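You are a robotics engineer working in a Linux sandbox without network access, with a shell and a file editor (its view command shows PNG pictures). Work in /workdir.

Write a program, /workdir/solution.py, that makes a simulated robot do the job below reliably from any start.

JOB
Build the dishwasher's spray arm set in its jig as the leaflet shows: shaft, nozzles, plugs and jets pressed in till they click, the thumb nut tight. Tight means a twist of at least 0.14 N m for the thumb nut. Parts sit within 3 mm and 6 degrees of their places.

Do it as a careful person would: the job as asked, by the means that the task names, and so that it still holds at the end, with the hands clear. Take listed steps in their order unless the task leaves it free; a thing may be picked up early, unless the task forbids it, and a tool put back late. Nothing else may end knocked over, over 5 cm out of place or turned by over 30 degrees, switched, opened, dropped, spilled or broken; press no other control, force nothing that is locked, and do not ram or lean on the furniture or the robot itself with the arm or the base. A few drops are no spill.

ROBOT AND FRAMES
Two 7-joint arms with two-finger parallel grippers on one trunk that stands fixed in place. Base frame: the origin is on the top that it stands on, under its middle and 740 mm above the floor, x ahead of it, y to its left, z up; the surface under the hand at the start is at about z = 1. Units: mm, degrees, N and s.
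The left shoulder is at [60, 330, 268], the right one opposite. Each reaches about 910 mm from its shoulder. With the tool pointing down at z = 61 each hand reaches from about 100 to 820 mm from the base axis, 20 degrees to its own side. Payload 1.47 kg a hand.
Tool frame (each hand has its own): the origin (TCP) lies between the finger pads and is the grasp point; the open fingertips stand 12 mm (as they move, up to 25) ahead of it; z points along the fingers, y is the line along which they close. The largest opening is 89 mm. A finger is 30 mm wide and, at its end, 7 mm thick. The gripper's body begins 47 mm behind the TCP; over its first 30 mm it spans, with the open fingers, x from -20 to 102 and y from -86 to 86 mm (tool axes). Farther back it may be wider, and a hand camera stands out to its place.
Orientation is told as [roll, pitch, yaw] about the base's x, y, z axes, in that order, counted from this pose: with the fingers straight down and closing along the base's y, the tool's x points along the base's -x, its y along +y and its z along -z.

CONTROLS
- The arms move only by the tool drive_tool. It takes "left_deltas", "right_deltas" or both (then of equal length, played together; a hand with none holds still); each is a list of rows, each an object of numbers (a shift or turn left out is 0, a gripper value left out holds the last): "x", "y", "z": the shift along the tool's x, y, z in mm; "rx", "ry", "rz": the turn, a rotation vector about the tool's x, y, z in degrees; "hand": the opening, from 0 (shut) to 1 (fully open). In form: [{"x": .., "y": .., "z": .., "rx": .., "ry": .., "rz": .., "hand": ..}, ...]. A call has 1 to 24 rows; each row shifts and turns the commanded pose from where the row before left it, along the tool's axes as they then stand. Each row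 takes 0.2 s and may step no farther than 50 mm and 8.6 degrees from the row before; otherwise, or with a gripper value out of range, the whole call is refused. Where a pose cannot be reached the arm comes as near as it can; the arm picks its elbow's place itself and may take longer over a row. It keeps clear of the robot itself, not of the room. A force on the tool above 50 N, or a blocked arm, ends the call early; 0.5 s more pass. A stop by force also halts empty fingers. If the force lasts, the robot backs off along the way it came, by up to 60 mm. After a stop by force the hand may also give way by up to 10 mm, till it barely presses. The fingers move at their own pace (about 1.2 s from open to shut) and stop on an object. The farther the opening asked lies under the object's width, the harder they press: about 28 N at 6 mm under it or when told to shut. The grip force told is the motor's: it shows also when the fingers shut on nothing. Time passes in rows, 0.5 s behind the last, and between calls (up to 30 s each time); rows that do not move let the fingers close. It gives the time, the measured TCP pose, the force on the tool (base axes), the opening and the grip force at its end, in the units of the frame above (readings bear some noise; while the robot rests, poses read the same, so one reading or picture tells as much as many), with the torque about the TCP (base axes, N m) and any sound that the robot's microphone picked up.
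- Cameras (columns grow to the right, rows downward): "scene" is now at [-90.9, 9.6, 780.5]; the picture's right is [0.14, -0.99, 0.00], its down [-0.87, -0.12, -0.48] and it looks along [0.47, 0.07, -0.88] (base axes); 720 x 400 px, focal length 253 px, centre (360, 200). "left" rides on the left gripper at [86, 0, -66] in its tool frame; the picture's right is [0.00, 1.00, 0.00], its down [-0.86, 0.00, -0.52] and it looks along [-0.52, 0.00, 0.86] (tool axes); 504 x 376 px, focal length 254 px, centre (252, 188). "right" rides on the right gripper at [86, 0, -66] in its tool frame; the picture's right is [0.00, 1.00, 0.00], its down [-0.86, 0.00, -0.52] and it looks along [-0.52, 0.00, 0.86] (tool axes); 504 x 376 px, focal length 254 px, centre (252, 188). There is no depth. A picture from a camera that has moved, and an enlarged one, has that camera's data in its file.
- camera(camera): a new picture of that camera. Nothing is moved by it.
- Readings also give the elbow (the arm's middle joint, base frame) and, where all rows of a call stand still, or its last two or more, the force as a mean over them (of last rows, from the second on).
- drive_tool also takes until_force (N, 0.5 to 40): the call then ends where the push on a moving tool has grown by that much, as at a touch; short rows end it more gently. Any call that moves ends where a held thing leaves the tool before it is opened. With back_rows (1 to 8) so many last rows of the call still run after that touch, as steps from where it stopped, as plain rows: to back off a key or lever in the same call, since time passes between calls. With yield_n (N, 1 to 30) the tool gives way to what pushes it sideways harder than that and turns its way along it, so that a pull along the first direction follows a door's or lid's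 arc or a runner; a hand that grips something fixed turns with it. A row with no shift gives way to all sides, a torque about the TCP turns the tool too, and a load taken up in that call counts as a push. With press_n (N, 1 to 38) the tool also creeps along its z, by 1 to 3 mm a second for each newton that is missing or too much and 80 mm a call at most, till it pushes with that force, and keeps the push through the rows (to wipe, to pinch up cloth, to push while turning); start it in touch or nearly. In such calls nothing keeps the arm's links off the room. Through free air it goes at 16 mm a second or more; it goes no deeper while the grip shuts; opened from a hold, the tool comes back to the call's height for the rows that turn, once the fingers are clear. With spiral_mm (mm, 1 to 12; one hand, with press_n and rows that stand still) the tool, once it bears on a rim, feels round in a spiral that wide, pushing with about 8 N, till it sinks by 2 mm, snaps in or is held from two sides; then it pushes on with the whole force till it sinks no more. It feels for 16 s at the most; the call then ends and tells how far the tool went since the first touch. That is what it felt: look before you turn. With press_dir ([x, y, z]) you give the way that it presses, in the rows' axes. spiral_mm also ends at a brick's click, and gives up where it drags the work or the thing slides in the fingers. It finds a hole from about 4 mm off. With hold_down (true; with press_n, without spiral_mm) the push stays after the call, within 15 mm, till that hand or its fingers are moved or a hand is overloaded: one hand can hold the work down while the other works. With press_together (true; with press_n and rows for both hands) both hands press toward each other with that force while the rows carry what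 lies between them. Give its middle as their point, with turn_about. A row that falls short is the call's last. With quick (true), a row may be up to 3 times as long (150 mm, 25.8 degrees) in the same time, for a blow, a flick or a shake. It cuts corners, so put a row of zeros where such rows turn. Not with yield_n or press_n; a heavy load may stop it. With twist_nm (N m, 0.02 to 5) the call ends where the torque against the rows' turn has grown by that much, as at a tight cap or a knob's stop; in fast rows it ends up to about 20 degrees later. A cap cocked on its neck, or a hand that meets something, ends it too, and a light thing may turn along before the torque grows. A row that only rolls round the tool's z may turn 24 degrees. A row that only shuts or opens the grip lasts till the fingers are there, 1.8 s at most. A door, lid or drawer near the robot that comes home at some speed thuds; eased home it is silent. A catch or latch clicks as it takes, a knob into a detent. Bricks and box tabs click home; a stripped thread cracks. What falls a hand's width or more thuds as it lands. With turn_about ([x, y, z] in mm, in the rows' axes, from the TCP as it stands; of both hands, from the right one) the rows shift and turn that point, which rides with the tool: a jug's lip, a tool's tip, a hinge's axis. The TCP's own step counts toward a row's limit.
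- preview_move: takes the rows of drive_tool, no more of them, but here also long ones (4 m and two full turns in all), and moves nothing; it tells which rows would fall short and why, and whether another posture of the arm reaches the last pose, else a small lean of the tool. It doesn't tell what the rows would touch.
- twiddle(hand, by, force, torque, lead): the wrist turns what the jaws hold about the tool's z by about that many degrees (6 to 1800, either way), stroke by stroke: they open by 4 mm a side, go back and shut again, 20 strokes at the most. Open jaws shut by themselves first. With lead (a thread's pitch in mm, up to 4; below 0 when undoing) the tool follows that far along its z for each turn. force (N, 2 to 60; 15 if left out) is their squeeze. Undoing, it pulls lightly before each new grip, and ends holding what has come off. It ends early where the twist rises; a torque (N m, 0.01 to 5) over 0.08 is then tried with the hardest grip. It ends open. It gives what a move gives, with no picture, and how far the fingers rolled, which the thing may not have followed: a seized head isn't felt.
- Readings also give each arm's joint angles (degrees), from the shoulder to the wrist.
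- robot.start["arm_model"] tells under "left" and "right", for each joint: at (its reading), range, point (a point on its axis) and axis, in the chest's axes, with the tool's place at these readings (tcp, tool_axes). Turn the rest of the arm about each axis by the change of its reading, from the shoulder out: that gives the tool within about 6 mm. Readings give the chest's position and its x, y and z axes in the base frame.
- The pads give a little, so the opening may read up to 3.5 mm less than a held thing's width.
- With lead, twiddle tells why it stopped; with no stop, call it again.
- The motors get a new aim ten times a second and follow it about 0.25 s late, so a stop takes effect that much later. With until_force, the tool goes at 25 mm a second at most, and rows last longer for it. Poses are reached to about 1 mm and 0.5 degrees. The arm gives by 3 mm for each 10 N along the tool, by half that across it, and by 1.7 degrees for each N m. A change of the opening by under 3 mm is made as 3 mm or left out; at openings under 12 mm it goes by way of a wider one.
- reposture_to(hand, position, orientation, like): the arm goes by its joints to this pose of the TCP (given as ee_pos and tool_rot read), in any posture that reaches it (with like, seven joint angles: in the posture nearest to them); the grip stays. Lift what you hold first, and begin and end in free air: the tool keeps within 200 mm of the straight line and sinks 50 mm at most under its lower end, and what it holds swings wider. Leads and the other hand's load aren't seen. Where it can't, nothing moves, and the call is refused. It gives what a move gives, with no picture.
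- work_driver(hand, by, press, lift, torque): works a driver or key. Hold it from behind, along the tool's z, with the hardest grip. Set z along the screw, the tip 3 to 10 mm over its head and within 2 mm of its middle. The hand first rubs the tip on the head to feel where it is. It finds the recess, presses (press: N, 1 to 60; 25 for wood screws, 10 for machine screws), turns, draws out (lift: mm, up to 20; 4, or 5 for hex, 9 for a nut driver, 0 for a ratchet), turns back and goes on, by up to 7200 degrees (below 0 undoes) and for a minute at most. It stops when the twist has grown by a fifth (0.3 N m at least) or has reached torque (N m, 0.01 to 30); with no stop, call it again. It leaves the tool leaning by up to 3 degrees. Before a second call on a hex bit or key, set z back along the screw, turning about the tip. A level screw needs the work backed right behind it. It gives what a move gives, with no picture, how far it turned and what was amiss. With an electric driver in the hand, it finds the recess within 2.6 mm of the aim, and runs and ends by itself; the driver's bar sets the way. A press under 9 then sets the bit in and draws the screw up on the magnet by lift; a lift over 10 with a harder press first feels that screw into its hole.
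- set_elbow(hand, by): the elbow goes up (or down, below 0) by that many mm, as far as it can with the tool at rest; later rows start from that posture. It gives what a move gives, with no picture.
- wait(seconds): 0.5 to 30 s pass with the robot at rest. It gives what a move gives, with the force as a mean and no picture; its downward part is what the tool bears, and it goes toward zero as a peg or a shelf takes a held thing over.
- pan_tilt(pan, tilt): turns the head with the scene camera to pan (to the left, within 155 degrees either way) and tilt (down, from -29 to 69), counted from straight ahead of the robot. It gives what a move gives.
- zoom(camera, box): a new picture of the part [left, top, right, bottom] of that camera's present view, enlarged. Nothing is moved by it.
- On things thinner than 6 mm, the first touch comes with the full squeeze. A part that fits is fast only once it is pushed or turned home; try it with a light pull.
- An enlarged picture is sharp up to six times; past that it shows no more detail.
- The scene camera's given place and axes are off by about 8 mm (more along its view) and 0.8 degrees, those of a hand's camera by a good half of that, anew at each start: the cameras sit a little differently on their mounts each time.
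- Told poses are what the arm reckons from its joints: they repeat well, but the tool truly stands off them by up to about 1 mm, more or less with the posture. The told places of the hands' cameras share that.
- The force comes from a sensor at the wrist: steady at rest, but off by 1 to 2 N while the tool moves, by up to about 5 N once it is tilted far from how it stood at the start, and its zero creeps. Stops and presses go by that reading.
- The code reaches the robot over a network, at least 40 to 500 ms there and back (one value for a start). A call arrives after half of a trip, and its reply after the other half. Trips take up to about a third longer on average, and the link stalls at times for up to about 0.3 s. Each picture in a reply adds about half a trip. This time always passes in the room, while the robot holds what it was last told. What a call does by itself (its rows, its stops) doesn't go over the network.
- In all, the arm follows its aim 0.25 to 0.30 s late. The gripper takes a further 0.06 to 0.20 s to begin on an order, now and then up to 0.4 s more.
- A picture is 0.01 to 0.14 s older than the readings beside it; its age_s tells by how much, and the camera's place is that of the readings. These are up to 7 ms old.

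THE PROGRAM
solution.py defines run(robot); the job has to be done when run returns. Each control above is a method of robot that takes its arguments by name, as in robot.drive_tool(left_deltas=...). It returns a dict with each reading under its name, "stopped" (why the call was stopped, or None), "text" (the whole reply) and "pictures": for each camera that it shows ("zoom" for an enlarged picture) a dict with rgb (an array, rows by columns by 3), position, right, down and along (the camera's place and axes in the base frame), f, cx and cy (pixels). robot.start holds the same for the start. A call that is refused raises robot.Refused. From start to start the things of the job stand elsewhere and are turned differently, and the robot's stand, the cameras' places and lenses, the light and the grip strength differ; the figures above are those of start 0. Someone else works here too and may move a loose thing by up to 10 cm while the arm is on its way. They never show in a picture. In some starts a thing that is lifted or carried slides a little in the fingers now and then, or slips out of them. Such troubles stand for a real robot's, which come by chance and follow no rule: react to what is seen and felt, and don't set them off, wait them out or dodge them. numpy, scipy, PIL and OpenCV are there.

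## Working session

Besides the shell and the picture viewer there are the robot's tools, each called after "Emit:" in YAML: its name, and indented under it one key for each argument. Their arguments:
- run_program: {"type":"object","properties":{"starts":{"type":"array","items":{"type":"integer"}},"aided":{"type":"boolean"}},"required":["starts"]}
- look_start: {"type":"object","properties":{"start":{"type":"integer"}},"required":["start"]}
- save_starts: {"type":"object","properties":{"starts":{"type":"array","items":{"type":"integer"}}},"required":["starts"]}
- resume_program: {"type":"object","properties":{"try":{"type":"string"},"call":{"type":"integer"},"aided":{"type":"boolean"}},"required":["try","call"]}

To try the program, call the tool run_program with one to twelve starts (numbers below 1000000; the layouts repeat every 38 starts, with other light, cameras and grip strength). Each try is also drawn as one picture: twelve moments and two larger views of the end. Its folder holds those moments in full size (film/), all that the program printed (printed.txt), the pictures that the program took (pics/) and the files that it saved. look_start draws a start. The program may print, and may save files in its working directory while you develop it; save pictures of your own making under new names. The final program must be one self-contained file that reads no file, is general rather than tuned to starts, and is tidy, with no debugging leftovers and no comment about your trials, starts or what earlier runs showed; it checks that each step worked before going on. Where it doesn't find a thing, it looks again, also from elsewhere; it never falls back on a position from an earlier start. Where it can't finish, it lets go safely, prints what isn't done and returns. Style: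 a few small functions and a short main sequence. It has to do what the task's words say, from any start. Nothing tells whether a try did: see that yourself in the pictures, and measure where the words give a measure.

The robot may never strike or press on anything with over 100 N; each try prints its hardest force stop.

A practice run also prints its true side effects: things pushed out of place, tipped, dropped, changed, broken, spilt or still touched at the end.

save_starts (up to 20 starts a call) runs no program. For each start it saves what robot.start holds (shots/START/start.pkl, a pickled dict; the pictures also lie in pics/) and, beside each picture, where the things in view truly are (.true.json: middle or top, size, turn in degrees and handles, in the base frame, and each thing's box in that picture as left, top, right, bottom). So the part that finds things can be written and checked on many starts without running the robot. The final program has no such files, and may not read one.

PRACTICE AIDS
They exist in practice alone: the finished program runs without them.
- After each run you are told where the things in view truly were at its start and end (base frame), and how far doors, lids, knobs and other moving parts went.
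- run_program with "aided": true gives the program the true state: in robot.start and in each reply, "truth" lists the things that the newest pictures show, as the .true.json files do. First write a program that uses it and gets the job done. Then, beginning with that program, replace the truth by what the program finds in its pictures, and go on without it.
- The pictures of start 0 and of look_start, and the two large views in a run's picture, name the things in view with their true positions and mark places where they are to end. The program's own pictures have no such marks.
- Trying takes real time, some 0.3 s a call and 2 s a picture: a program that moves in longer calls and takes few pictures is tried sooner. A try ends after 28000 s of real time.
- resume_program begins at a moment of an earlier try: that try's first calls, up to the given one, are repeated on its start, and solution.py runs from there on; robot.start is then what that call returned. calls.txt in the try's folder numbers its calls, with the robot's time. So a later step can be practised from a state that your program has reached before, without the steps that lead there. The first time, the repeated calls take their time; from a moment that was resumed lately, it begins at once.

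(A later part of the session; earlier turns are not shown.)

```bash
cd /workdir && ls && ls dev runs && cat dev/base0.py dev/kin0.py dev/st0.py dev/man0.py
```

```text
dev
mont.py
pics
runs
shots
solution.py
start0
topview.py
dev:
ba.py
base0.py
kin0.py
man0.py
meas.py
st0.py

runs:
003_start0
004_start0
005_start0
006_start0
007_start0
008_start0
009_start0
010_start0
011_start0
012_start0
import numpy as np, time, pickle
from PIL import Image
from scipy.spatial.transform import Rotation as Rot
np.set_printoptions(suppress=True,precision=2,linewidth=200)
R0=np.diag([-1.,1,-1])
def rotof(rpy): return Rot.from_euler('xyz',rpy,degrees=True).as_matrix()@R0
class B:
    def __init__(s,robot): s.r=robot; s.st=robot.start; s.pics=[]
    def call(s,name,**k):
        r=getattr(s.r,name)(**k)
        if 'left_ee_pos' in r: s.st=r
        return r
    def show(s,h,tag=''):
        st=s.st
        extra=[l for l in st['text'].split('\n') if not l.startswith(('left_','right_','chest','head pan','time_s','left joints','right joints'))]
        print(tag,st['time_s'],h[0],st[h+'_ee_pos'],st[h+'_tool_rot'],'F',st[h+'_force'],'w',st[h+'_grip_width'],st[h+'_grip_force'],[e[:230] for e in extra] or '')
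    def go(s,h,p,rpy,w=None,step=45,**kw):
        st=s.st
        p0=np.array(st[h+'_ee_pos']);Ra=rotof(st[h+'_tool_rot']);Rb=rotof(rpy) if np.ndim(rpy)==1 else rpy
        rv=Rot.from_matrix(Ra.T@Rb).as_rotvec(degrees=True)
        d=np.array(p)-p0
        n=int(max(np.linalg.norm(d)/step,np.linalg.norm(rv)/8))+1
        rows=[];R=Ra
        for i in range(n):
            t=R.T@d/n
            rows.append(dict(x=t[0],y=t[1],z=t[2],rx=rv[0]/n,ry=rv[1]/n,rz=rv[2]/n))
            if w is not None: rows[-1]['hand']=w/88.9
            R=R@Rot.from_rotvec(rv/n,degrees=True).as_matrix()
        for i in range(0,n,24):
            s.call('drive_tool',**{h+'_deltas':rows[i:i+24]},**kw)
        if kw or s.st['stopped'] or 'short' in s.st['text']: s.show(h,'go')
    def rep(s,h,p,rpy,like=None):
        k={} if like is None else dict(like=like)
        try: s.call('reposture_to',hand=h,position=list(map(float,p)),orientation=list(map(float,rpy)),**k)
        except s.r.Refused as e: print('REFUSED',e)
        if s.st['stopped']: s.show(h,'rep')
    def grip(s,h,w):
        s.call('drive_tool',**{h+'_deltas':[{'hand':w/88.9}]}); s.show(h,'grip')
    def wait(s,t=0.5): s.call('wait',seconds=t)
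    def pic(s,cam,P=None,zoom=1,tag=''):
        if P is None: r=s.call('camera',camera=cam); p=r['pictures'][cam]
        else:
            if cam=='scene':
                c=s.r.start['pictures']['scene'] if not hasattr(s,'scene') else s.scene
                pos,Rc,f,W,H=c['position'],np.array([c['right'],c['down'],c['along']]),c['f'],720,400
            else:
                R=rotof(s.st[cam+'_tool_rot']);pos=np.array(s.st[cam+'_ee_pos'])+R@[86.4,0,-66.4]
                Rc=np.array([[0,1,0],[-.8564,0,-.5163],[-.5163,0,.8564]])@R.T;f,W,H=254.3,504,376
            q=Rc@(np.array(P)-pos);u,v=q[0]/q[2]*f+W/2,q[1]/q[2]*f+H/2
            w,h=W/zoom/2,H/zoom/2
            u=np.clip(u,w,W-w);v=np.clip(v,h,H-h)
            r=s.call('zoom',camera=cam,box=[float(u-w),float(v-h),float(u+w),float(v+h)]);p=r['pictures']['zoom']
        p=dict(p,cam=cam,tag=tag,truth=r.get('truth'),st={k:v for k,v in s.st.items() if k not in('pictures','arm_model')})
        s.pics.append(p); return p
    def save(s): pickle.dump(s.pics,open('pics.pkl','wb'))
class Kin:
    def __init__(s,st,h):
        m=st['arm_model'][h]; A=np.array(st['chest axes']).T; c=np.array(st['chest position'])
        s.at=np.radians(m['at']); s.lo,s.hi=np.radians(m['range']).T
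        s.pt=np.array(m['point'])@A.T+c; ax=np.array(m['axis'])@A.T; s.ax=ax/np.linalg.norm(ax,axis=1)[:,None]
        s.tcp=A@m['tcp']+c; s.R=A@np.array(m['tool_axes']).T
        s.K=np.array([np.cross(np.eye(3),a) for a in s.ax])
    def fk(s,q):
        q=np.atleast_2d(q);n=len(q);R=np.tile(np.eye(3),(n,1,1));t=np.zeros((n,3));P=[];W=[]
        for j in range(7):
            p=R@s.pt[j]+t;P.append(p);W.append(R@s.ax[j])
            a=(q[:,j]-s.at[j])[:,None,None];K=s.K[j]
            R=R@(np.eye(3)+np.sin(a)*K+(1-np.cos(a))*(K@K));t=p-R@s.pt[j]
        return R@s.tcp+t,R@s.R,np.stack(P,1),np.stack(W,1)
    def ik(s,p,Rt,q,it=40):
        q=np.array(np.atleast_2d(q))
        for i in range(it):
            x,R,P,W=s.fk(q)
            e=np.hstack([(p-x)/300,Rot.from_matrix(Rt@R.transpose(0,2,1)).as_rotvec()])
            J=np.concatenate([np.cross(W,x[:,None]-P)/300,W],2)
            dq=(J@np.linalg.solve(J.transpose(0,2,1)@J+1e-3*np.eye(6),e[...,None]))[...,0]
            dq*=np.minimum(1,.4/(np.abs(dq).max(1,keepdims=True)+1e-9))
            q=np.clip(q+dq,s.lo+.03,s.hi-.03)
        return q,np.linalg.norm(e,axis=1)<1e-3
ST0=b'\x80\x04\x95[\x07\x00\x00\x00\x00\x00\x00}\x94(\x8c\tarm_model\x94}\x94(\x8c\x04left\x94}\x94(\x8c\x02at\x94]\x94(G@P\x05\xc2\x8f\\(\xf6G\xc0E~\xb8Q\xeb\x85\x1fG\xc0B\x05\x1e\xb8Q\xeb\x85G@_\x9333333G\xc07\xae\x14z\xe1G\xaeG@V\xa7\xae\x14z\xe1HG\xc0b\x06fffffe\x8c\x05range\x94]\x94(]\x94(G\xc0e\xe0\x00\x00\x00\x00\x00G@e\xe0\x00\x00\x00\x00\x00e]\x94(G\xc0]\x00\x00\x00\x00\x00\x00G@]\x80\x00\x00\x00\x00\x00e]\x94(G\xc0e\xe0\x00\x00\x00\x00\x00G@e\xe0\x00\x00\x00\x00\x00e]\x94(G\xc0\x08\x00\x00\x00\x00\x00\x00G@f\xa0\x00\x00\x00\x00\x00e]\x94(G\xc0e\xe0\x00\x00\x00\x00\x00G@e\xe0\x00\x00\x00\x00\x00e]\x94(G\xc0W\xc0\x00\x00\x00\x00\x00G@f@\x00\x00\x00\x00\x00e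]\x94(G\xc0e\xe0\x00\x00\x00\x00\x00G@e\xe0\x00\x00\x00\x00\x00ee\x8c\x05point\x94]\x94(]\x94(G@N\x00\x00\x00\x00\x00\x00G@t\xa0\x00\x00\x00\x00\x00G\x00\x00\x00\x00\x00\x00\x00\x00e]\x94(G@N\x00\x00\x00\x00\x00\x00G@t\xa0\x00\x00\x00\x00\x00G\x00\x00\x00\x00\x00\x00\x00\x00e]\x94(G\xc0;L\xcc\xcc\xcc\xcc\xcdG@\x7f\xdb33333G@j\xc9\x99\x99\x99\x99\x9ae]\x94(G@,\x00\x00\x00\x00\x00\x00G@~\xf4\xcc\xcc\xcc\xcc\xcdG@ni\x99\x99\x99\x99\x9ae]\x94(G@sVfffffG@t\x0b33333G@s\xe333333e]\x94(G@sVfffffG@t\x0b33333G@s\xe333333e]\x94(G@w1\x99\x99\x99\x99\x9aG@qD\xcc\xcc\xcc\xcc\xcdG@k\xa6fffffee\x8c\x04axis\x94]\x94(]\x94(G\x00\x00\x00\x00\x00\x00\x00\x00G\x00\x00\x00\x00\x00\x00\x00\x00G\xbf\xf0\x00\x00\x00\x00\x00\x00e]\x94(G?\xec\xc8\xb49X\x10bG?\xdb\xf7\xce\xd9\x16\x87+G\x00\x00\x00\x00\x00\x00\x00\x00e]\x94(G?\xd3\x12n\x97\x8dO\xdfG\xbf\xe3\xa0\xf9\tk\xb9\x8cG\xbf\xe7g\xa0\xf9\tk\xbae]\x94(G?\xe1A\xf2\x12\xd7s\x19G?\xe7\xb1[W>\xab6G\xbf\xd9\xadB\xc3\xc9\xee\xcce]\x94(G\xbf\xe9\xf5Y\xb3\xd0|\x85G?\xe2\xb5\x0b\x0f\'\xbb0G\xbf\x87X\xe2\x19e+\xd4e]\x94(G?\xe2\xb5\xdc\xc6?\x14\x12G?\xe9\xf6+j\xe7\xd5gG?:6\xe2\xeb\x1cC-e]\x94(G\xbfF\xf0\x06\x8d\xb8\xba\xc7G\x00\x00\x00\x00\x00\x00\x00\x00G?\xf0\x00\x00\x00\x00\x00\x00ee\x8c\x06slides\x94]\x94(\x89\x89\x89\x89\x89\x89\x89e\x8c\x03tcp\x94]\x94(G@w333333G@qD\xcc\xcc\xcc\xcc\xcdG@Q\xd9\x99\x99\x99\x99\x9ae\x8c\ttool_axes\x94]\x94(]\x94(G\xbf\xf0\x00\x00\x00\x00\x00\x00G\xbf3\xa9*0U2aG\xbfF\xf0\x06\x8d\xb8\xba\xc7e]\x94(G\xbf3\xa9*0U2aG?\xf0\x00\x00\x00\x00\x00\x00G\x00\x00\x00\x00\x00\x00\x00\x00e]\x94(G?F\xf0\x06\x8d\xb8\xba\xc7G\x00\x00\x00\x00\x00\x00\x00\x00G\xbf\xf0\x00\x00\x00\x00\x00\x00eeu\x8c\x05right\x94}\x94(h\x05]\x94(G@,\xc7\xae\x14z\xe1HG@&\xe1G\xae\x14z\xe1G@7\x82\x8f\\(\xf5\xc3G@V\x91\xeb\x85\x1e\xb8RG\xc0\x12z\xe1G\xae\x14{G@S\xd0\x00\x00\x00\x00\x00G\xc0a\xb5\xc2\x8f\\(\xf6eh\x07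]\x94(]\x94(G\xc0e\xe0\x00\x00\x00\x00\x00G@e\xe0\x00\x00\x00\x00\x00e]\x94(G\xc0]\x00\x00\x00\x00\x00\x00G@]\x80\x00\x00\x00\x00\x00e]\x94(G\xc0e\xe0\x00\x00\x00\x00\x00G@e\xe0\x00\x00\x00\x00\x00e]\x94(G\xc0\x08\x00\x00\x00\x00\x00\x00G@f\xa0\x00\x00\x00\x00\x00e]\x94(G\xc0e\xe0\x00\x00\x00\x00\x00G@e\xe0\x00\x00\x00\x00\x00e]\x94(G\xc0W\xc0\x00\x00\x00\x00\x00G@f@\x00\x00\x00\x00\x00e]\x94(G\xc0e\xe0\x00\x00\x00\x00\x00G@e\xe0\x00\x00\x00\x00\x00eeh\x10]\x94(]\x94(G@N\x00\x00\x00\x00\x00\x00G\xc0t\xa0\x00\x00\x00\x00\x00G\x00\x00\x00\x00\x00\x00\x00\x00e]\x94(G@N\x00\x00\x00\x00\x00\x00G\xc0t\xa0\x00\x00\x00\x00\x00G\x00\x00\x00\x00\x00\x00\x00\x00e]\x94(G@]\x1333333G\xc0s\xb9\x99\x99\x99\x99\x9aG@q\xf333333e]\x94(G@c\x99\x99\x99\x99\x99\x9aG\xc0q\xb8\x00\x00\x00\x00\x00G@q[33333e]\x94(G@{<\xcc\xcc\xcc\xcc\xcdG\xc0Q\xac\xcc\xcc\xcc\xcc\xcdG@r\x1b33333e]\x94(G@{<\xcc\xcc\xcc\xcc\xcdG\xc0Q\xac\xcc\xcc\xcc\xcc\xcdG@r\x1b33333e]\x94(G@~\xf8\x00\x00\x00\x00\x00G\xc07\x99\x99\x99\x99\x99\x9aG@h\x16fffffeeh\x19]\x94(]\x94(G\x00\x00\x00\x00\x00\x00\x00\x00G\x00\x00\x00\x00\x00\x00\x00\x00G?\xf0\x00\x00\x00\x00\x00\x00e]\x94(G\xbf\xcf\xce\xd9\x16\x87+\x02G?\xee\xfe\xc5m\\\xfa\xadG\x00\x00\x00\x00\x00\x00\x00\x00e]\x94(G?\xc8\x96\xbb\x98\xc7\xe2\x82G?\xa9=\xd9\x7fb\xb6\xaeG?\xef\\\xfa\xac\xd9\xe8>e]\x94(G\xbf\xe3iDg8\x1d~G?\xe9P\xb0\xf2{\xb2\xffG?\xb4?\xe5\xc9\x1d\x14\xe4e]\x94(G?\xe8\xa7\xef\x9d\xb2-\x0eG?\xe3\x81\x06$\xdd/\x1bG\xbf\xc7\xdf;dZ\x1c\xace]\x94(G\xbf\xe3\xdaQ\x19\xce\x07_G?\xe9\x18\xfcPH\x16\xf0G\x00\x00\x00\x00\x00\x00\x00\x00e]\x94(G\x00\x00\x00\x00\x00\x00\x00\x00G\x00\x00\x00\x00\x00\x00\x00\x00G\xbf\xf0\x00\x00\x00\x00\x00\x00eeh"]\x94(\x89\x89\x89\x89\x89\x89\x89eh$]\x94(G@~\xf8\x00\x00\x00\x00\x00G\xc07\x99\x99\x99\x99\x99\x9aG@Es33333eh&]\x94(]\x94(G\xbf\xf0\x00\x00\x00\x00\x00\x00G\xbf@bM\xd2\xf1\xa9\xfcG\x00\x00\x00\x00\x00\x00\x00\x00e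]\x94(G\xbf@bM\xd2\xf1\xa9\xfcG?\xf0\x00\x00\x00\x00\x00\x00G\x00\x00\x00\x00\x00\x00\x00\x00e]\x94(G\x00\x00\x00\x00\x00\x00\x00\x00G\x00\x00\x00\x00\x00\x00\x00\x00G\xbf\xf0\x00\x00\x00\x00\x00\x00eeuu\x8c\nchest axes\x94]\x94(]\x94(G?\xf0\x00\x00\x00\x00\x00\x00G?:6\xe2\xeb\x1cC-G\x00\x00\x00\x00\x00\x00\x00\x00e]\x94(G\xbf:6\xe2\xeb\x1cC-G?\xf0\x00\x00\x00\x00\x00\x00G\x00\x00\x00\x00\x00\x00\x00\x00e]\x94(G\x00\x00\x00\x00\x00\x00\x00\x00G\x00\x00\x00\x00\x00\x00\x00\x00G?\xf0\x00\x00\x00\x00\x00\x00ee\x8c\x0echest position\x94]\x94(G\x00\x00\x00\x00\x00\x00\x00\x00G\x00\x00\x00\x00\x00\x00\x00\x00G@p\xbefffffeu.'
class M(B):
    def __init__(s,robot):
        B.__init__(s,robot)
        st0=pickle.loads(ST0)
        s.K={h:Kin(st0,h) for h in('left','right')}
    def mv(s,h,p,rpy,seed=[0,0,0,120,0,60,0]):
        q,ok=s.K[h].ik(np.array(p),rotof(rpy),np.radians(seed))
        s.rep(h,p,rpy,like=np.degrees(q[0]).tolist())
    def d(s,h,rows,tag='d',**k):
        s.call('drive_tool',**{h+'_deltas':rows},**k); s.show(h,tag)
    def truth(s,h,name,P,z=2):
        p=s.pic(h,P,z)
        print('   TRUTH',[(t['centre'],t['yaw'],t['tilt'],t['foot_top_z']) for t in p['truth'] if t['name']==name])
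    def pick(s,h,xy,tipz,yaw,w,up=230):
        s.mv(h,[*xy,up],[0,0,yaw]);s.grip(h,w+14)
        s.go(h,[*xy,tipz+25],[0,0,yaw],step=30);s.grip(h,0);s.go(h,[*xy,up],[0,0,yaw])
```

```bash
cd /workdir && cat solution.py | tail -80; cat dev/ba.py; cat mont.py; cat topview.py
```

```text
        if kw or s.st['stopped'] or 'short' in s.st['text']: s.show(h,'go')
    def rep(s,h,p,rpy,like=None):
        k={} if like is None else dict(like=like)
        try: s.call('reposture_to',hand=h,position=list(map(float,p)),orientation=list(map(float,rpy)),**k)
        except s.r.Refused as e: print('REFUSED',e)
        if s.st['stopped']: s.show(h,'rep')
    def grip(s,h,w):
        s.call('drive_tool',**{h+'_deltas':[{'hand':w/88.9}]}); s.show(h,'grip')
    def wait(s,t=0.5): s.call('wait',seconds=t)
    def pic(s,cam,P=None,zoom=1,tag=''):
        if P is None: r=s.call('camera',camera=cam); p=r['pictures'][cam]
        else:
            if cam=='scene':
                c=s.r.start['pictures']['scene'] if not hasattr(s,'scene') else s.scene
                pos,Rc,f,W,H=c['position'],np.array([c['right'],c['down'],c['along']]),c['f'],720,400
            else:
                R=rotof(s.st[cam+'_tool_rot']);pos=np.array(s.st[cam+'_ee_pos'])+R@[86.4,0,-66.4]
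                Rc=np.array([[0,1,0],[-.8564,0,-.5163],[-.5163,0,.8564]])@R.T;f,W,H=254.3,504,376
            q=Rc@(np.array(P)-pos);u,v=q[0]/q[2]*f+W/2,q[1]/q[2]*f+H/2
            w,h=W/zoom/2,H/zoom/2
            u=np.clip(u,w,W-w);v=np.clip(v,h,H-h)
            r=s.call('zoom',camera=cam,box=[float(u-w),float(v-h),float(u+w),float(v+h)]);p=r['pictures']['zoom']
        p=dict(p,cam=cam,tag=tag,truth=r.get('truth'),st={k:v for k,v in s.st.items() if k not in('pictures','arm_model')})
        s.pics.append(p); return p
    def save(s): pickle.dump(s.pics,open('pics.pkl','wb'))
class Kin:
    def __init__(s,st,h):
        m=st['arm_model'][h]; A=np.array(st['chest axes']).T; c=np.array(st['chest position'])
        s.at=np.radians(m['at']); s.lo,s.hi=np.radians(m['range']).T
        s.pt=np.array(m['point'])@A.T+c; ax=np.array(m['axis'])@A.T; s.ax=ax/np.linalg.norm(ax,axis=1)[:,None]
        s.tcp=A@m['tcp']+c; s.R=A@np.array(m['tool_axes']).T
        s.K=np.array([np.cross(np.eye(3),a) for a in s.ax])
    def fk(s,q):
        q=np.atleast_2d(q);n=len(q);R=np.tile(np.eye(3),(n,1,1));t=np.zeros((n,3));P=[];W=[]
        for j in range(7):
            p=R@s.pt[j]+t;P.append(p);W.append(R@s.ax[j])
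            a=(q[:,j]-s.at[j])[:,None,None];K=s.K[j]
            R=R@(np.eye(3)+np.sin(a)*K+(1-np.cos(a))*(K@K));t=p-R@s.pt[j]
        return R@s.tcp+t,R@s.R,np.stack(P,1),np.stack(W,1)
    def ik(s,p,Rt,q,it=40):
        q=np.array(np.atleast_2d(q))
        for i in range(it):
            x,R,P,W=s.fk(q)
            e=np.hstack([(p-x)/300,Rot.from_matrix(Rt@R.transpose(0,2,1)).as_rotvec()])
            J=np.concatenate([np.cross(W,x[:,None]-P)/300,W],2)
            dq=(J@np.linalg.solve(J.transpose(0,2,1)@J+1e-3*np.eye(6),e[...,None]))[...,0]
            dq*=np.minimum(1,.4/(np.abs(dq).max(1,keepdims=True)+1e-9))
            q=np.clip(q+dq,s.lo+.03,s.hi-.03)
        return q,np.linalg.norm(e,axis=1)<1e-3
ST0=b'\x80\x04\x95[\x07\x00\x00\x00\x00\x00\x00}\x94(\x8c\tarm_model\x94}\x94(\x8c\x04left\x94}\x94(\x8c\x02at\x94]\x94(G@P\x05\xc2\x8f\\(\xf6G\xc0E~\xb8Q\xeb\x85\x1fG\xc0B\x05\x1e\xb8Q\xeb\x85G@_\x9333333G\xc07\xae\x14z\xe1G\xaeG@V\xa7\xae\x14z\xe1HG\xc0b\x06fffffe\x8c\x05range\x94]\x94(]\x94(G\xc0e\xe0\x00\x00\x00\x00\x00G@e\xe0\x00\x00\x00\x00\x00e]\x94(G\xc0]\x00\x00\x00\x00\x00\x00G@]\x80\x00\x00\x00\x00\x00e]\x94(G\xc0e\xe0\x00\x00\x00\x00\x00G@e\xe0\x00\x00\x00\x00\x00e]\x94(G\xc0\x08\x00\x00\x00\x00\x00\x00G@f\xa0\x00\x00\x00\x00\x00e]\x94(G\xc0e\xe0\x00\x00\x00\x00\x00G@e\xe0\x00\x00\x00\x00\x00e]\x94(G\xc0W\xc0\x00\x00\x00\x00\x00G@f@\x00\x00\x00\x00\x00e]\x94(G\xc0e\xe0\x00\x00\x00\x00\x00G@e\xe0\x00\x00\x00\x00\x00ee\x8c\x05point\x94]\x94(]\x94(G@N\x00\x00\x00\x00\x00\x00G@t\xa0\x00\x00\x00\x00\x00G\x00\x00\x00\x00\x00\x00\x00\x00e]\x94(G@N\x00\x00\x00\x00\x00\x00G@t\xa0\x00\x00\x00\x00\x00G\x00\x00\x00\x00\x00\x00\x00\x00e]\x94(G\xc0;L\xcc\xcc\xcc\xcc\xcdG@\x7f\xdb33333G@j\xc9\x99\x99\x99\x99\x9ae]\x94(G@,\x00\x00\x00\x00\x00\x00G@~\xf4\xcc\xcc\xcc\xcc\xcdG@ni\x99\x99\x99\x99\x9ae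]\x94(G@sVfffffG@t\x0b33333G@s\xe333333e]\x94(G@sVfffffG@t\x0b33333G@s\xe333333e]\x94(G@w1\x99\x99\x99\x99\x9aG@qD\xcc\xcc\xcc\xcc\xcdG@k\xa6fffffee\x8c\x04axis\x94]\x94(]\x94(G\x00\x00\x00\x00\x00\x00\x00\x00G\x00\x00\x00\x00\x00\x00\x00\x00G\xbf\xf0\x00\x00\x00\x00\x00\x00e]\x94(G?\xec\xc8\xb49X\x10bG?\xdb\xf7\xce\xd9\x16\x87+G\x00\x00\x00\x00\x00\x00\x00\x00e]\x94(G?\xd3\x12n\x97\x8dO\xdfG\xbf\xe3\xa0\xf9\tk\xb9\x8cG\xbf\xe7g\xa0\xf9\tk\xbae]\x94(G?\xe1A\xf2\x12\xd7s\x19G?\xe7\xb1[W>\xab6G\xbf\xd9\xadB\xc3\xc9\xee\xcce]\x94(G\xbf\xe9\xf5Y\xb3\xd0|\x85G?\xe2\xb5\x0b\x0f\'\xbb0G\xbf\x87X\xe2\x19e+\xd4e]\x94(G?\xe2\xb5\xdc\xc6?\x14\x12G?\xe9\xf6+j\xe7\xd5gG?:6\xe2\xeb\x1cC-e]\x94(G\xbfF\xf0\x06\x8d\xb8\xba\xc7G\x00\x00\x00\x00\x00\x00\x00\x00G?\xf0\x00\x00\x00\x00\x00\x00ee\x8c\x06slides\x94]\x94(\x89\x89\x89\x89\x89\x89\x89e\x8c\x03tcp\x94]\x94(G@w333333G@qD\xcc\xcc\xcc\xcc\xcdG@Q\xd9\x99\x99\x99\x99\x9ae\x8c\ttool_axes\x94]\x94(]\x94(G\xbf\xf0\x00\x00\x00\x00\x00\x00G\xbf3\xa9*0U2aG\xbfF\xf0\x06\x8d\xb8\xba\xc7e]\x94(G\xbf3\xa9*0U2aG?\xf0\x00\x00\x00\x00\x00\x00G\x00\x00\x00\x00\x00\x00\x00\x00e]\x94(G?F\xf0\x06\x8d\xb8\xba\xc7G\x00\x00\x00\x00\x00\x00\x00\x00G\xbf\xf0\x00\x00\x00\x00\x00\x00eeu\x8c\x05right\x94}\x94(h\x05]\x94(G@,\xc7\xae\x14z\xe1HG@&\xe1G\xae\x14z\xe1G@7\x82\x8f\\(\xf5\xc3G@V\x91\xeb\x85\x1e\xb8RG\xc0\x12z\xe1G\xae\x14{G@S\xd0\x00\x00\x00\x00\x00G\xc0a\xb5\xc2\x8f\\(\xf6eh\x07]\x94(]\x94(G\xc0e\xe0\x00\x00\x00\x00\x00G@e\xe0\x00\x00\x00\x00\x00e]\x94(G\xc0]\x00\x00\x00\x00\x00\x00G@]\x80\x00\x00\x00\x00\x00e]\x94(G\xc0e\xe0\x00\x00\x00\x00\x00G@e\xe0\x00\x00\x00\x00\x00e]\x94(G\xc0\x08\x00\x00\x00\x00\x00\x00G@f\xa0\x00\x00\x00\x00\x00e]\x94(G\xc0e\xe0\x00\x00\x00\x00\x00G@e\xe0\x00\x00\x00\x00\x00e]\x94(G\xc0W\xc0\x00\x00\x00\x00\x00G@f@\x00\x00\x00\x00\x00e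]\x94(G\xc0e\xe0\x00\x00\x00\x00\x00G@e\xe0\x00\x00\x00\x00\x00eeh\x10]\x94(]\x94(G@N\x00\x00\x00\x00\x00\x00G\xc0t\xa0\x00\x00\x00\x00\x00G\x00\x00\x00\x00\x00\x00\x00\x00e]\x94(G@N\x00\x00\x00\x00\x00\x00G\xc0t\xa0\x00\x00\x00\x00\x00G\x00\x00\x00\x00\x00\x00\x00\x00e]\x94(G@]\x1333333G\xc0s\xb9\x99\x99\x99\x99\x9aG@q\xf333333e]\x94(G@c\x99\x99\x99\x99\x99\x9aG\xc0q\xb8\x00\x00\x00\x00\x00G@q[33333e]\x94(G@{<\xcc\xcc\xcc\xcc\xcdG\xc0Q\xac\xcc\xcc\xcc\xcc\xcdG@r\x1b33333e]\x94(G@{<\xcc\xcc\xcc\xcc\xcdG\xc0Q\xac\xcc\xcc\xcc\xcc\xcdG@r\x1b33333e]\x94(G@~\xf8\x00\x00\x00\x00\x00G\xc07\x99\x99\x99\x99\x99\x9aG@h\x16fffffeeh\x19]\x94(]\x94(G\x00\x00\x00\x00\x00\x00\x00\x00G\x00\x00\x00\x00\x00\x00\x00\x00G?\xf0\x00\x00\x00\x00\x00\x00e]\x94(G\xbf\xcf\xce\xd9\x16\x87+\x02G?\xee\xfe\xc5m\\\xfa\xadG\x00\x00\x00\x00\x00\x00\x00\x00e]\x94(G?\xc8\x96\xbb\x98\xc7\xe2\x82G?\xa9=\xd9\x7fb\xb6\xaeG?\xef\\\xfa\xac\xd9\xe8>e]\x94(G\xbf\xe3iDg8\x1d~G?\xe9P\xb0\xf2{\xb2\xffG?\xb4?\xe5\xc9\x1d\x14\xe4e]\x94(G?\xe8\xa7\xef\x9d\xb2-\x0eG?\xe3\x81\x06$\xdd/\x1bG\xbf\xc7\xdf;dZ\x1c\xace]\x94(G\xbf\xe3\xdaQ\x19\xce\x07_G?\xe9\x18\xfcPH\x16\xf0G\x00\x00\x00\x00\x00\x00\x00\x00e]\x94(G\x00\x00\x00\x00\x00\x00\x00\x00G\x00\x00\x00\x00\x00\x00\x00\x00G\xbf\xf0\x00\x00\x00\x00\x00\x00eeh"]\x94(\x89\x89\x89\x89\x89\x89\x89eh$]\x94(G@~\xf8\x00\x00\x00\x00\x00G\xc07\x99\x99\x99\x99\x99\x9aG@Es33333eh&]\x94(]\x94(G\xbf\xf0\x00\x00\x00\x00\x00\x00G\xbf@bM\xd2\xf1\xa9\xfcG\x00\x00\x00\x00\x00\x00\x00\x00e]\x94(G\xbf@bM\xd2\xf1\xa9\xfcG?\xf0\x00\x00\x00\x00\x00\x00G\x00\x00\x00\x00\x00\x00\x00\x00e]\x94(G\x00\x00\x00\x00\x00\x00\x00\x00G\x00\x00\x00\x00\x00\x00\x00\x00G\xbf\xf0\x00\x00\x00\x00\x00\x00eeuu\x8c\nchest axes\x94]\x94(]\x94(G?\xf0\x00\x00\x00\x00\x00\x00G?:6\xe2\xeb\x1cC-G\x00\x00\x00\x00\x00\x00\x00\x00e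]\x94(G\xbf:6\xe2\xeb\x1cC-G?\xf0\x00\x00\x00\x00\x00\x00G\x00\x00\x00\x00\x00\x00\x00\x00e]\x94(G\x00\x00\x00\x00\x00\x00\x00\x00G\x00\x00\x00\x00\x00\x00\x00\x00G?\xf0\x00\x00\x00\x00\x00\x00ee\x8c\x0echest position\x94]\x94(G\x00\x00\x00\x00\x00\x00\x00\x00G\x00\x00\x00\x00\x00\x00\x00\x00G@p\xbefffffeu.'
class M(B):
    def __init__(s,robot):
        B.__init__(s,robot)
        st0=pickle.loads(ST0)
        s.K={h:Kin(st0,h) for h in('left','right')}
    def mv(s,h,p,rpy,seed=[0,0,0,120,0,60,0]):
        q,ok=s.K[h].ik(np.array(p),rotof(rpy),np.radians(seed))
        s.rep(h,p,rpy,like=np.degrees(q[0]).tolist())
    def d(s,h,rows,tag='d',**k):
        s.call('drive_tool',**{h+'_deltas':rows},**k); s.show(h,tag)
    def truth(s,h,name,P,z=2):
        p=s.pic(h,P,z)
        print('   TRUTH',[(t['centre'],t['yaw'],t['tilt'],t['foot_top_z']) for t in p['truth'] if t['name']==name])
    def pick(s,h,xy,tipz,yaw,w,up=230):
        s.mv(h,[*xy,up],[0,0,yaw]);s.grip(h,w+14)
        s.go(h,[*xy,tipz+25],[0,0,yaw],step=30);s.grip(h,0);s.go(h,[*xy,up],[0,0,yaw])
def run(robot):
    b=M(robot); t0=time.time(); h='left';name='wash nozzle';H=[370,176]
    b.wait();cmd=np.array([370,176,110.]);b.pic(h,[370,176,74],6)
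    F=np.zeros(3)
    for i in range(26):
        d=np.array([F[0]*.15,F[1]*.15,-.7]);cmd+=d
        b.call('drive_tool',left_deltas=[{'x':d[0],'y':-d[1],'z':-d[2]}])
        s=b.st;F=np.array(s['left_force'])
        print(cmd,s['left_ee_pos'],s['left_tool_rot'],F,s['left_wrist_torque'],s.get('heard',''))
        if i==8: b.pic(h,[370,176,74],6)
        if F[2]>30: break
    print(s['left_joint angles'])
    b.truth(h,name,[*H,80],3)
    b.save();print(time.time()-t0)
import numpy as np,pickle,cv2,itertools
from scipy.optimize import least_squares
from scipy.spatial.transform import Rotation as Rot
np.set_printoptions(suppress=True,precision=3,linewidth=200)
def pose(p,x):
    R=np.array([p['right'],p['down'],p['along']]).T
    return p['position']+R@x[:3],R@Rot.from_rotvec(x[3:6],degrees=True).as_matrix()
def rays(p,x,uv):
    c,R=pose(p,x);n=(np.array(uv,float)+.5-[p['cx'],p['cy']])/p['f']
    if len(x)>6: n=n*(1+x[6]+x[7]*(n**2).sum(-1,keepdims=True))
    d=np.concatenate([n,np.ones(n.shape[:-1]+(1,))],-1)@R.T
    return c,d/np.linalg.norm(d,axis=-1,keepdims=True)
def proj(p,x,P):
    c,R=pose(p,x);q=(np.array(P)-c)@R
    return q[...,:2]/q[...,2:]*p['f']+[p['cx']-.5,p['cy']-.5]
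def ba(pics,n=6):
    s=cv2.SIFT_create(contrastThreshold=.02,enable_precise_upscale=True)
    F=[s.detectAndCompute(cv2.cvtColor(p['rgb'],cv2.COLOR_RGB2GRAY),None) for p in pics]
    M=[]
    def res(x,M):
        o=[]
        for i,j,a,b in M:
            c1,d1=rays(pics[i],x,a);c2,d2=rays(pics[j],x,b)
            nn=np.cross(d1,d2);o.append(nn@(c2-c1)/np.linalg.norm(nn,axis=1))
        return np.concatenate(o)
    for i,j in itertools.combinations(range(len(pics)),2):
        if np.linalg.norm(pics[i]['position']-pics[j]['position'])<20 or len(F[i][0])<3 or len(F[j][0])<3: continue
        m=[a for a,b in cv2.BFMatcher().knnMatch(F[i][1],F[j][1],k=2) if a.distance<.85*b.distance]
        if not m: continue
        a=np.array([F[i][0][k.queryIdx].pt for k in m]);b=np.array([F[j][0][k.trainIdx].pt for k in m])
        ok=abs(res(np.zeros(6),[(i,j,a,b)]))<12
        if ok.sum(): M.append((i,j,a[ok],b[ok]))
    x=np.zeros(n)
    for sc in (3,1,.3):
        r=least_squares(res,x,args=(M,),loss='cauchy',f_scale=sc);x=r.x
    print(x,len(r.fun),np.percentile(abs(r.fun),[25,50,75]))
    return x
if __name__=='__main__':
    A=[p for p in pickle.load(open('runs/006_start0/pics.pkl','rb')) if p['cam']=='right']
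    B=pickle.load(open('runs/008_start0/pics.pkl','rb'))
    ba(A);ba(B);ba(A+B);ba(A+B,8)
import sys
from PIL import Image, ImageDraw
def mont(files,out,cols=3,rot=False,scale=1.0,label=True):
    ims=[Image.open(f).convert('RGB') for f in files]
    if rot: ims=[i.rotate(180) for i in ims]
    ims=[i.resize((int(i.width*scale),int(i.height*scale)),Image.LANCZOS) for i in ims]
    w=max(i.width for i in ims);h=max(i.height for i in ims)
    rows=(len(ims)+cols-1)//cols
    M=Image.new('RGB',(w*cols,h*rows))
    for k,i in enumerate(ims):
        M.paste(i,(k%cols*w,k//cols*h))
        if label: ImageDraw.Draw(M).text((k%cols*w+2,k//cols*h+2),'/'.join(files[k].split('/')[-3::2]),fill=(255,255,0))
    M.save(out)
if __name__=='__main__':
    out,cols,scale,rot=sys.argv[1],int(sys.argv[2]),float(sys.argv[3]),int(sys.argv[4])
    mont(sys.argv[5:],out,cols,rot,scale)
import pickle, numpy as np, cv2, json,sys
def top(p,z=2,x0=-50,x1=750,y0=-700,y1=700,s=0.45):
    W=int((y1-y0)*s);H=int((x1-x0)*s)
    u,v=np.meshgrid(np.arange(W),np.arange(H))
    P=np.stack([x1-v/s,y1-u/s,np.full(u.shape,z)],-1)-p['position']
    d=P@p['along']
    mx=(P@p['right'])/d*p['f']+p['cx'];my=(P@p['down'])/d*p['f']+p['cy']
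    return cv2.remap(p['rgb'],(mx-.5).astype('f4'),(my-.5).astype('f4'),cv2.INTER_CUBIC)
if __name__=='__main__':
  for part in range(4):
    ims=[]
    for s in range(part*12,min(38,part*12+12)):
        d=pickle.load(open(f'shots/{s}/start.pkl','rb'))
        im=top(d['pictures']['scene']).copy()
        cv2.putText(im,str(s),(5,20),0,0.7,(255,255,0),2)
        ims.append(im)
    while len(ims)%3: ims.append(ims[0]*0)
    M=np.vstack([np.hstack(ims[i:i+3]) for i in range(0,len(ims),3)])
    cv2.imwrite(f'/tmp/top{part}.png',M[...,::-1])
```

```bash
cd /workdir && ls shots/0 shots/0/pics runs/005_start0 runs/005_start0/pics runs/011_start0/pics; python mont.py /tmp/m.png 2 1.3 0 start0/pics/000_scene.png start0/pics/000_right.png start0/pics/000_left.png shots/5/pics/000_scene.png
```

```text
runs/005_start0:
calls.txt
film
film.png
pics
pics.pkl
printed.txt
solution.py

runs/005_start0/pics:
000_left.json
000_left.png
000_right.json
000_right.png
000_scene.json
000_scene.png
006_right.json
006_right.png
010_zoom.json
010_zoom.png
013_zoom.json
013_zoom.png
017_zoom.json
017_zoom.png
021_zoom.json
021_zoom.png
024_zoom.json
024_zoom.png
028_right.json
028_right.png
031_zoom.json
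031_zoom.png
035_zoom.json
035_zoom.png
038_left.json
038_left.png
040_left.json
040_left.png

runs/011_start0/pics:
077_zoom.json
077_zoom.png
096_zoom.json
096_zoom.png
132_zoom.json
132_zoom.png
135_zoom.json
135_zoom.png
137_zoom.json
137_zoom.png
140_zoom.json
140_zoom.png
155_zoom.json
155_zoom.png
157_zoom.json
157_zoom.png

shots/0:
pics
start.pkl

shots/0/pics:
000_left.json
000_left.png
000_left.true.json
000_right.json
000_right.png
000_right.true.json
000_scene.json
000_scene.png
000_scene.true.json
```

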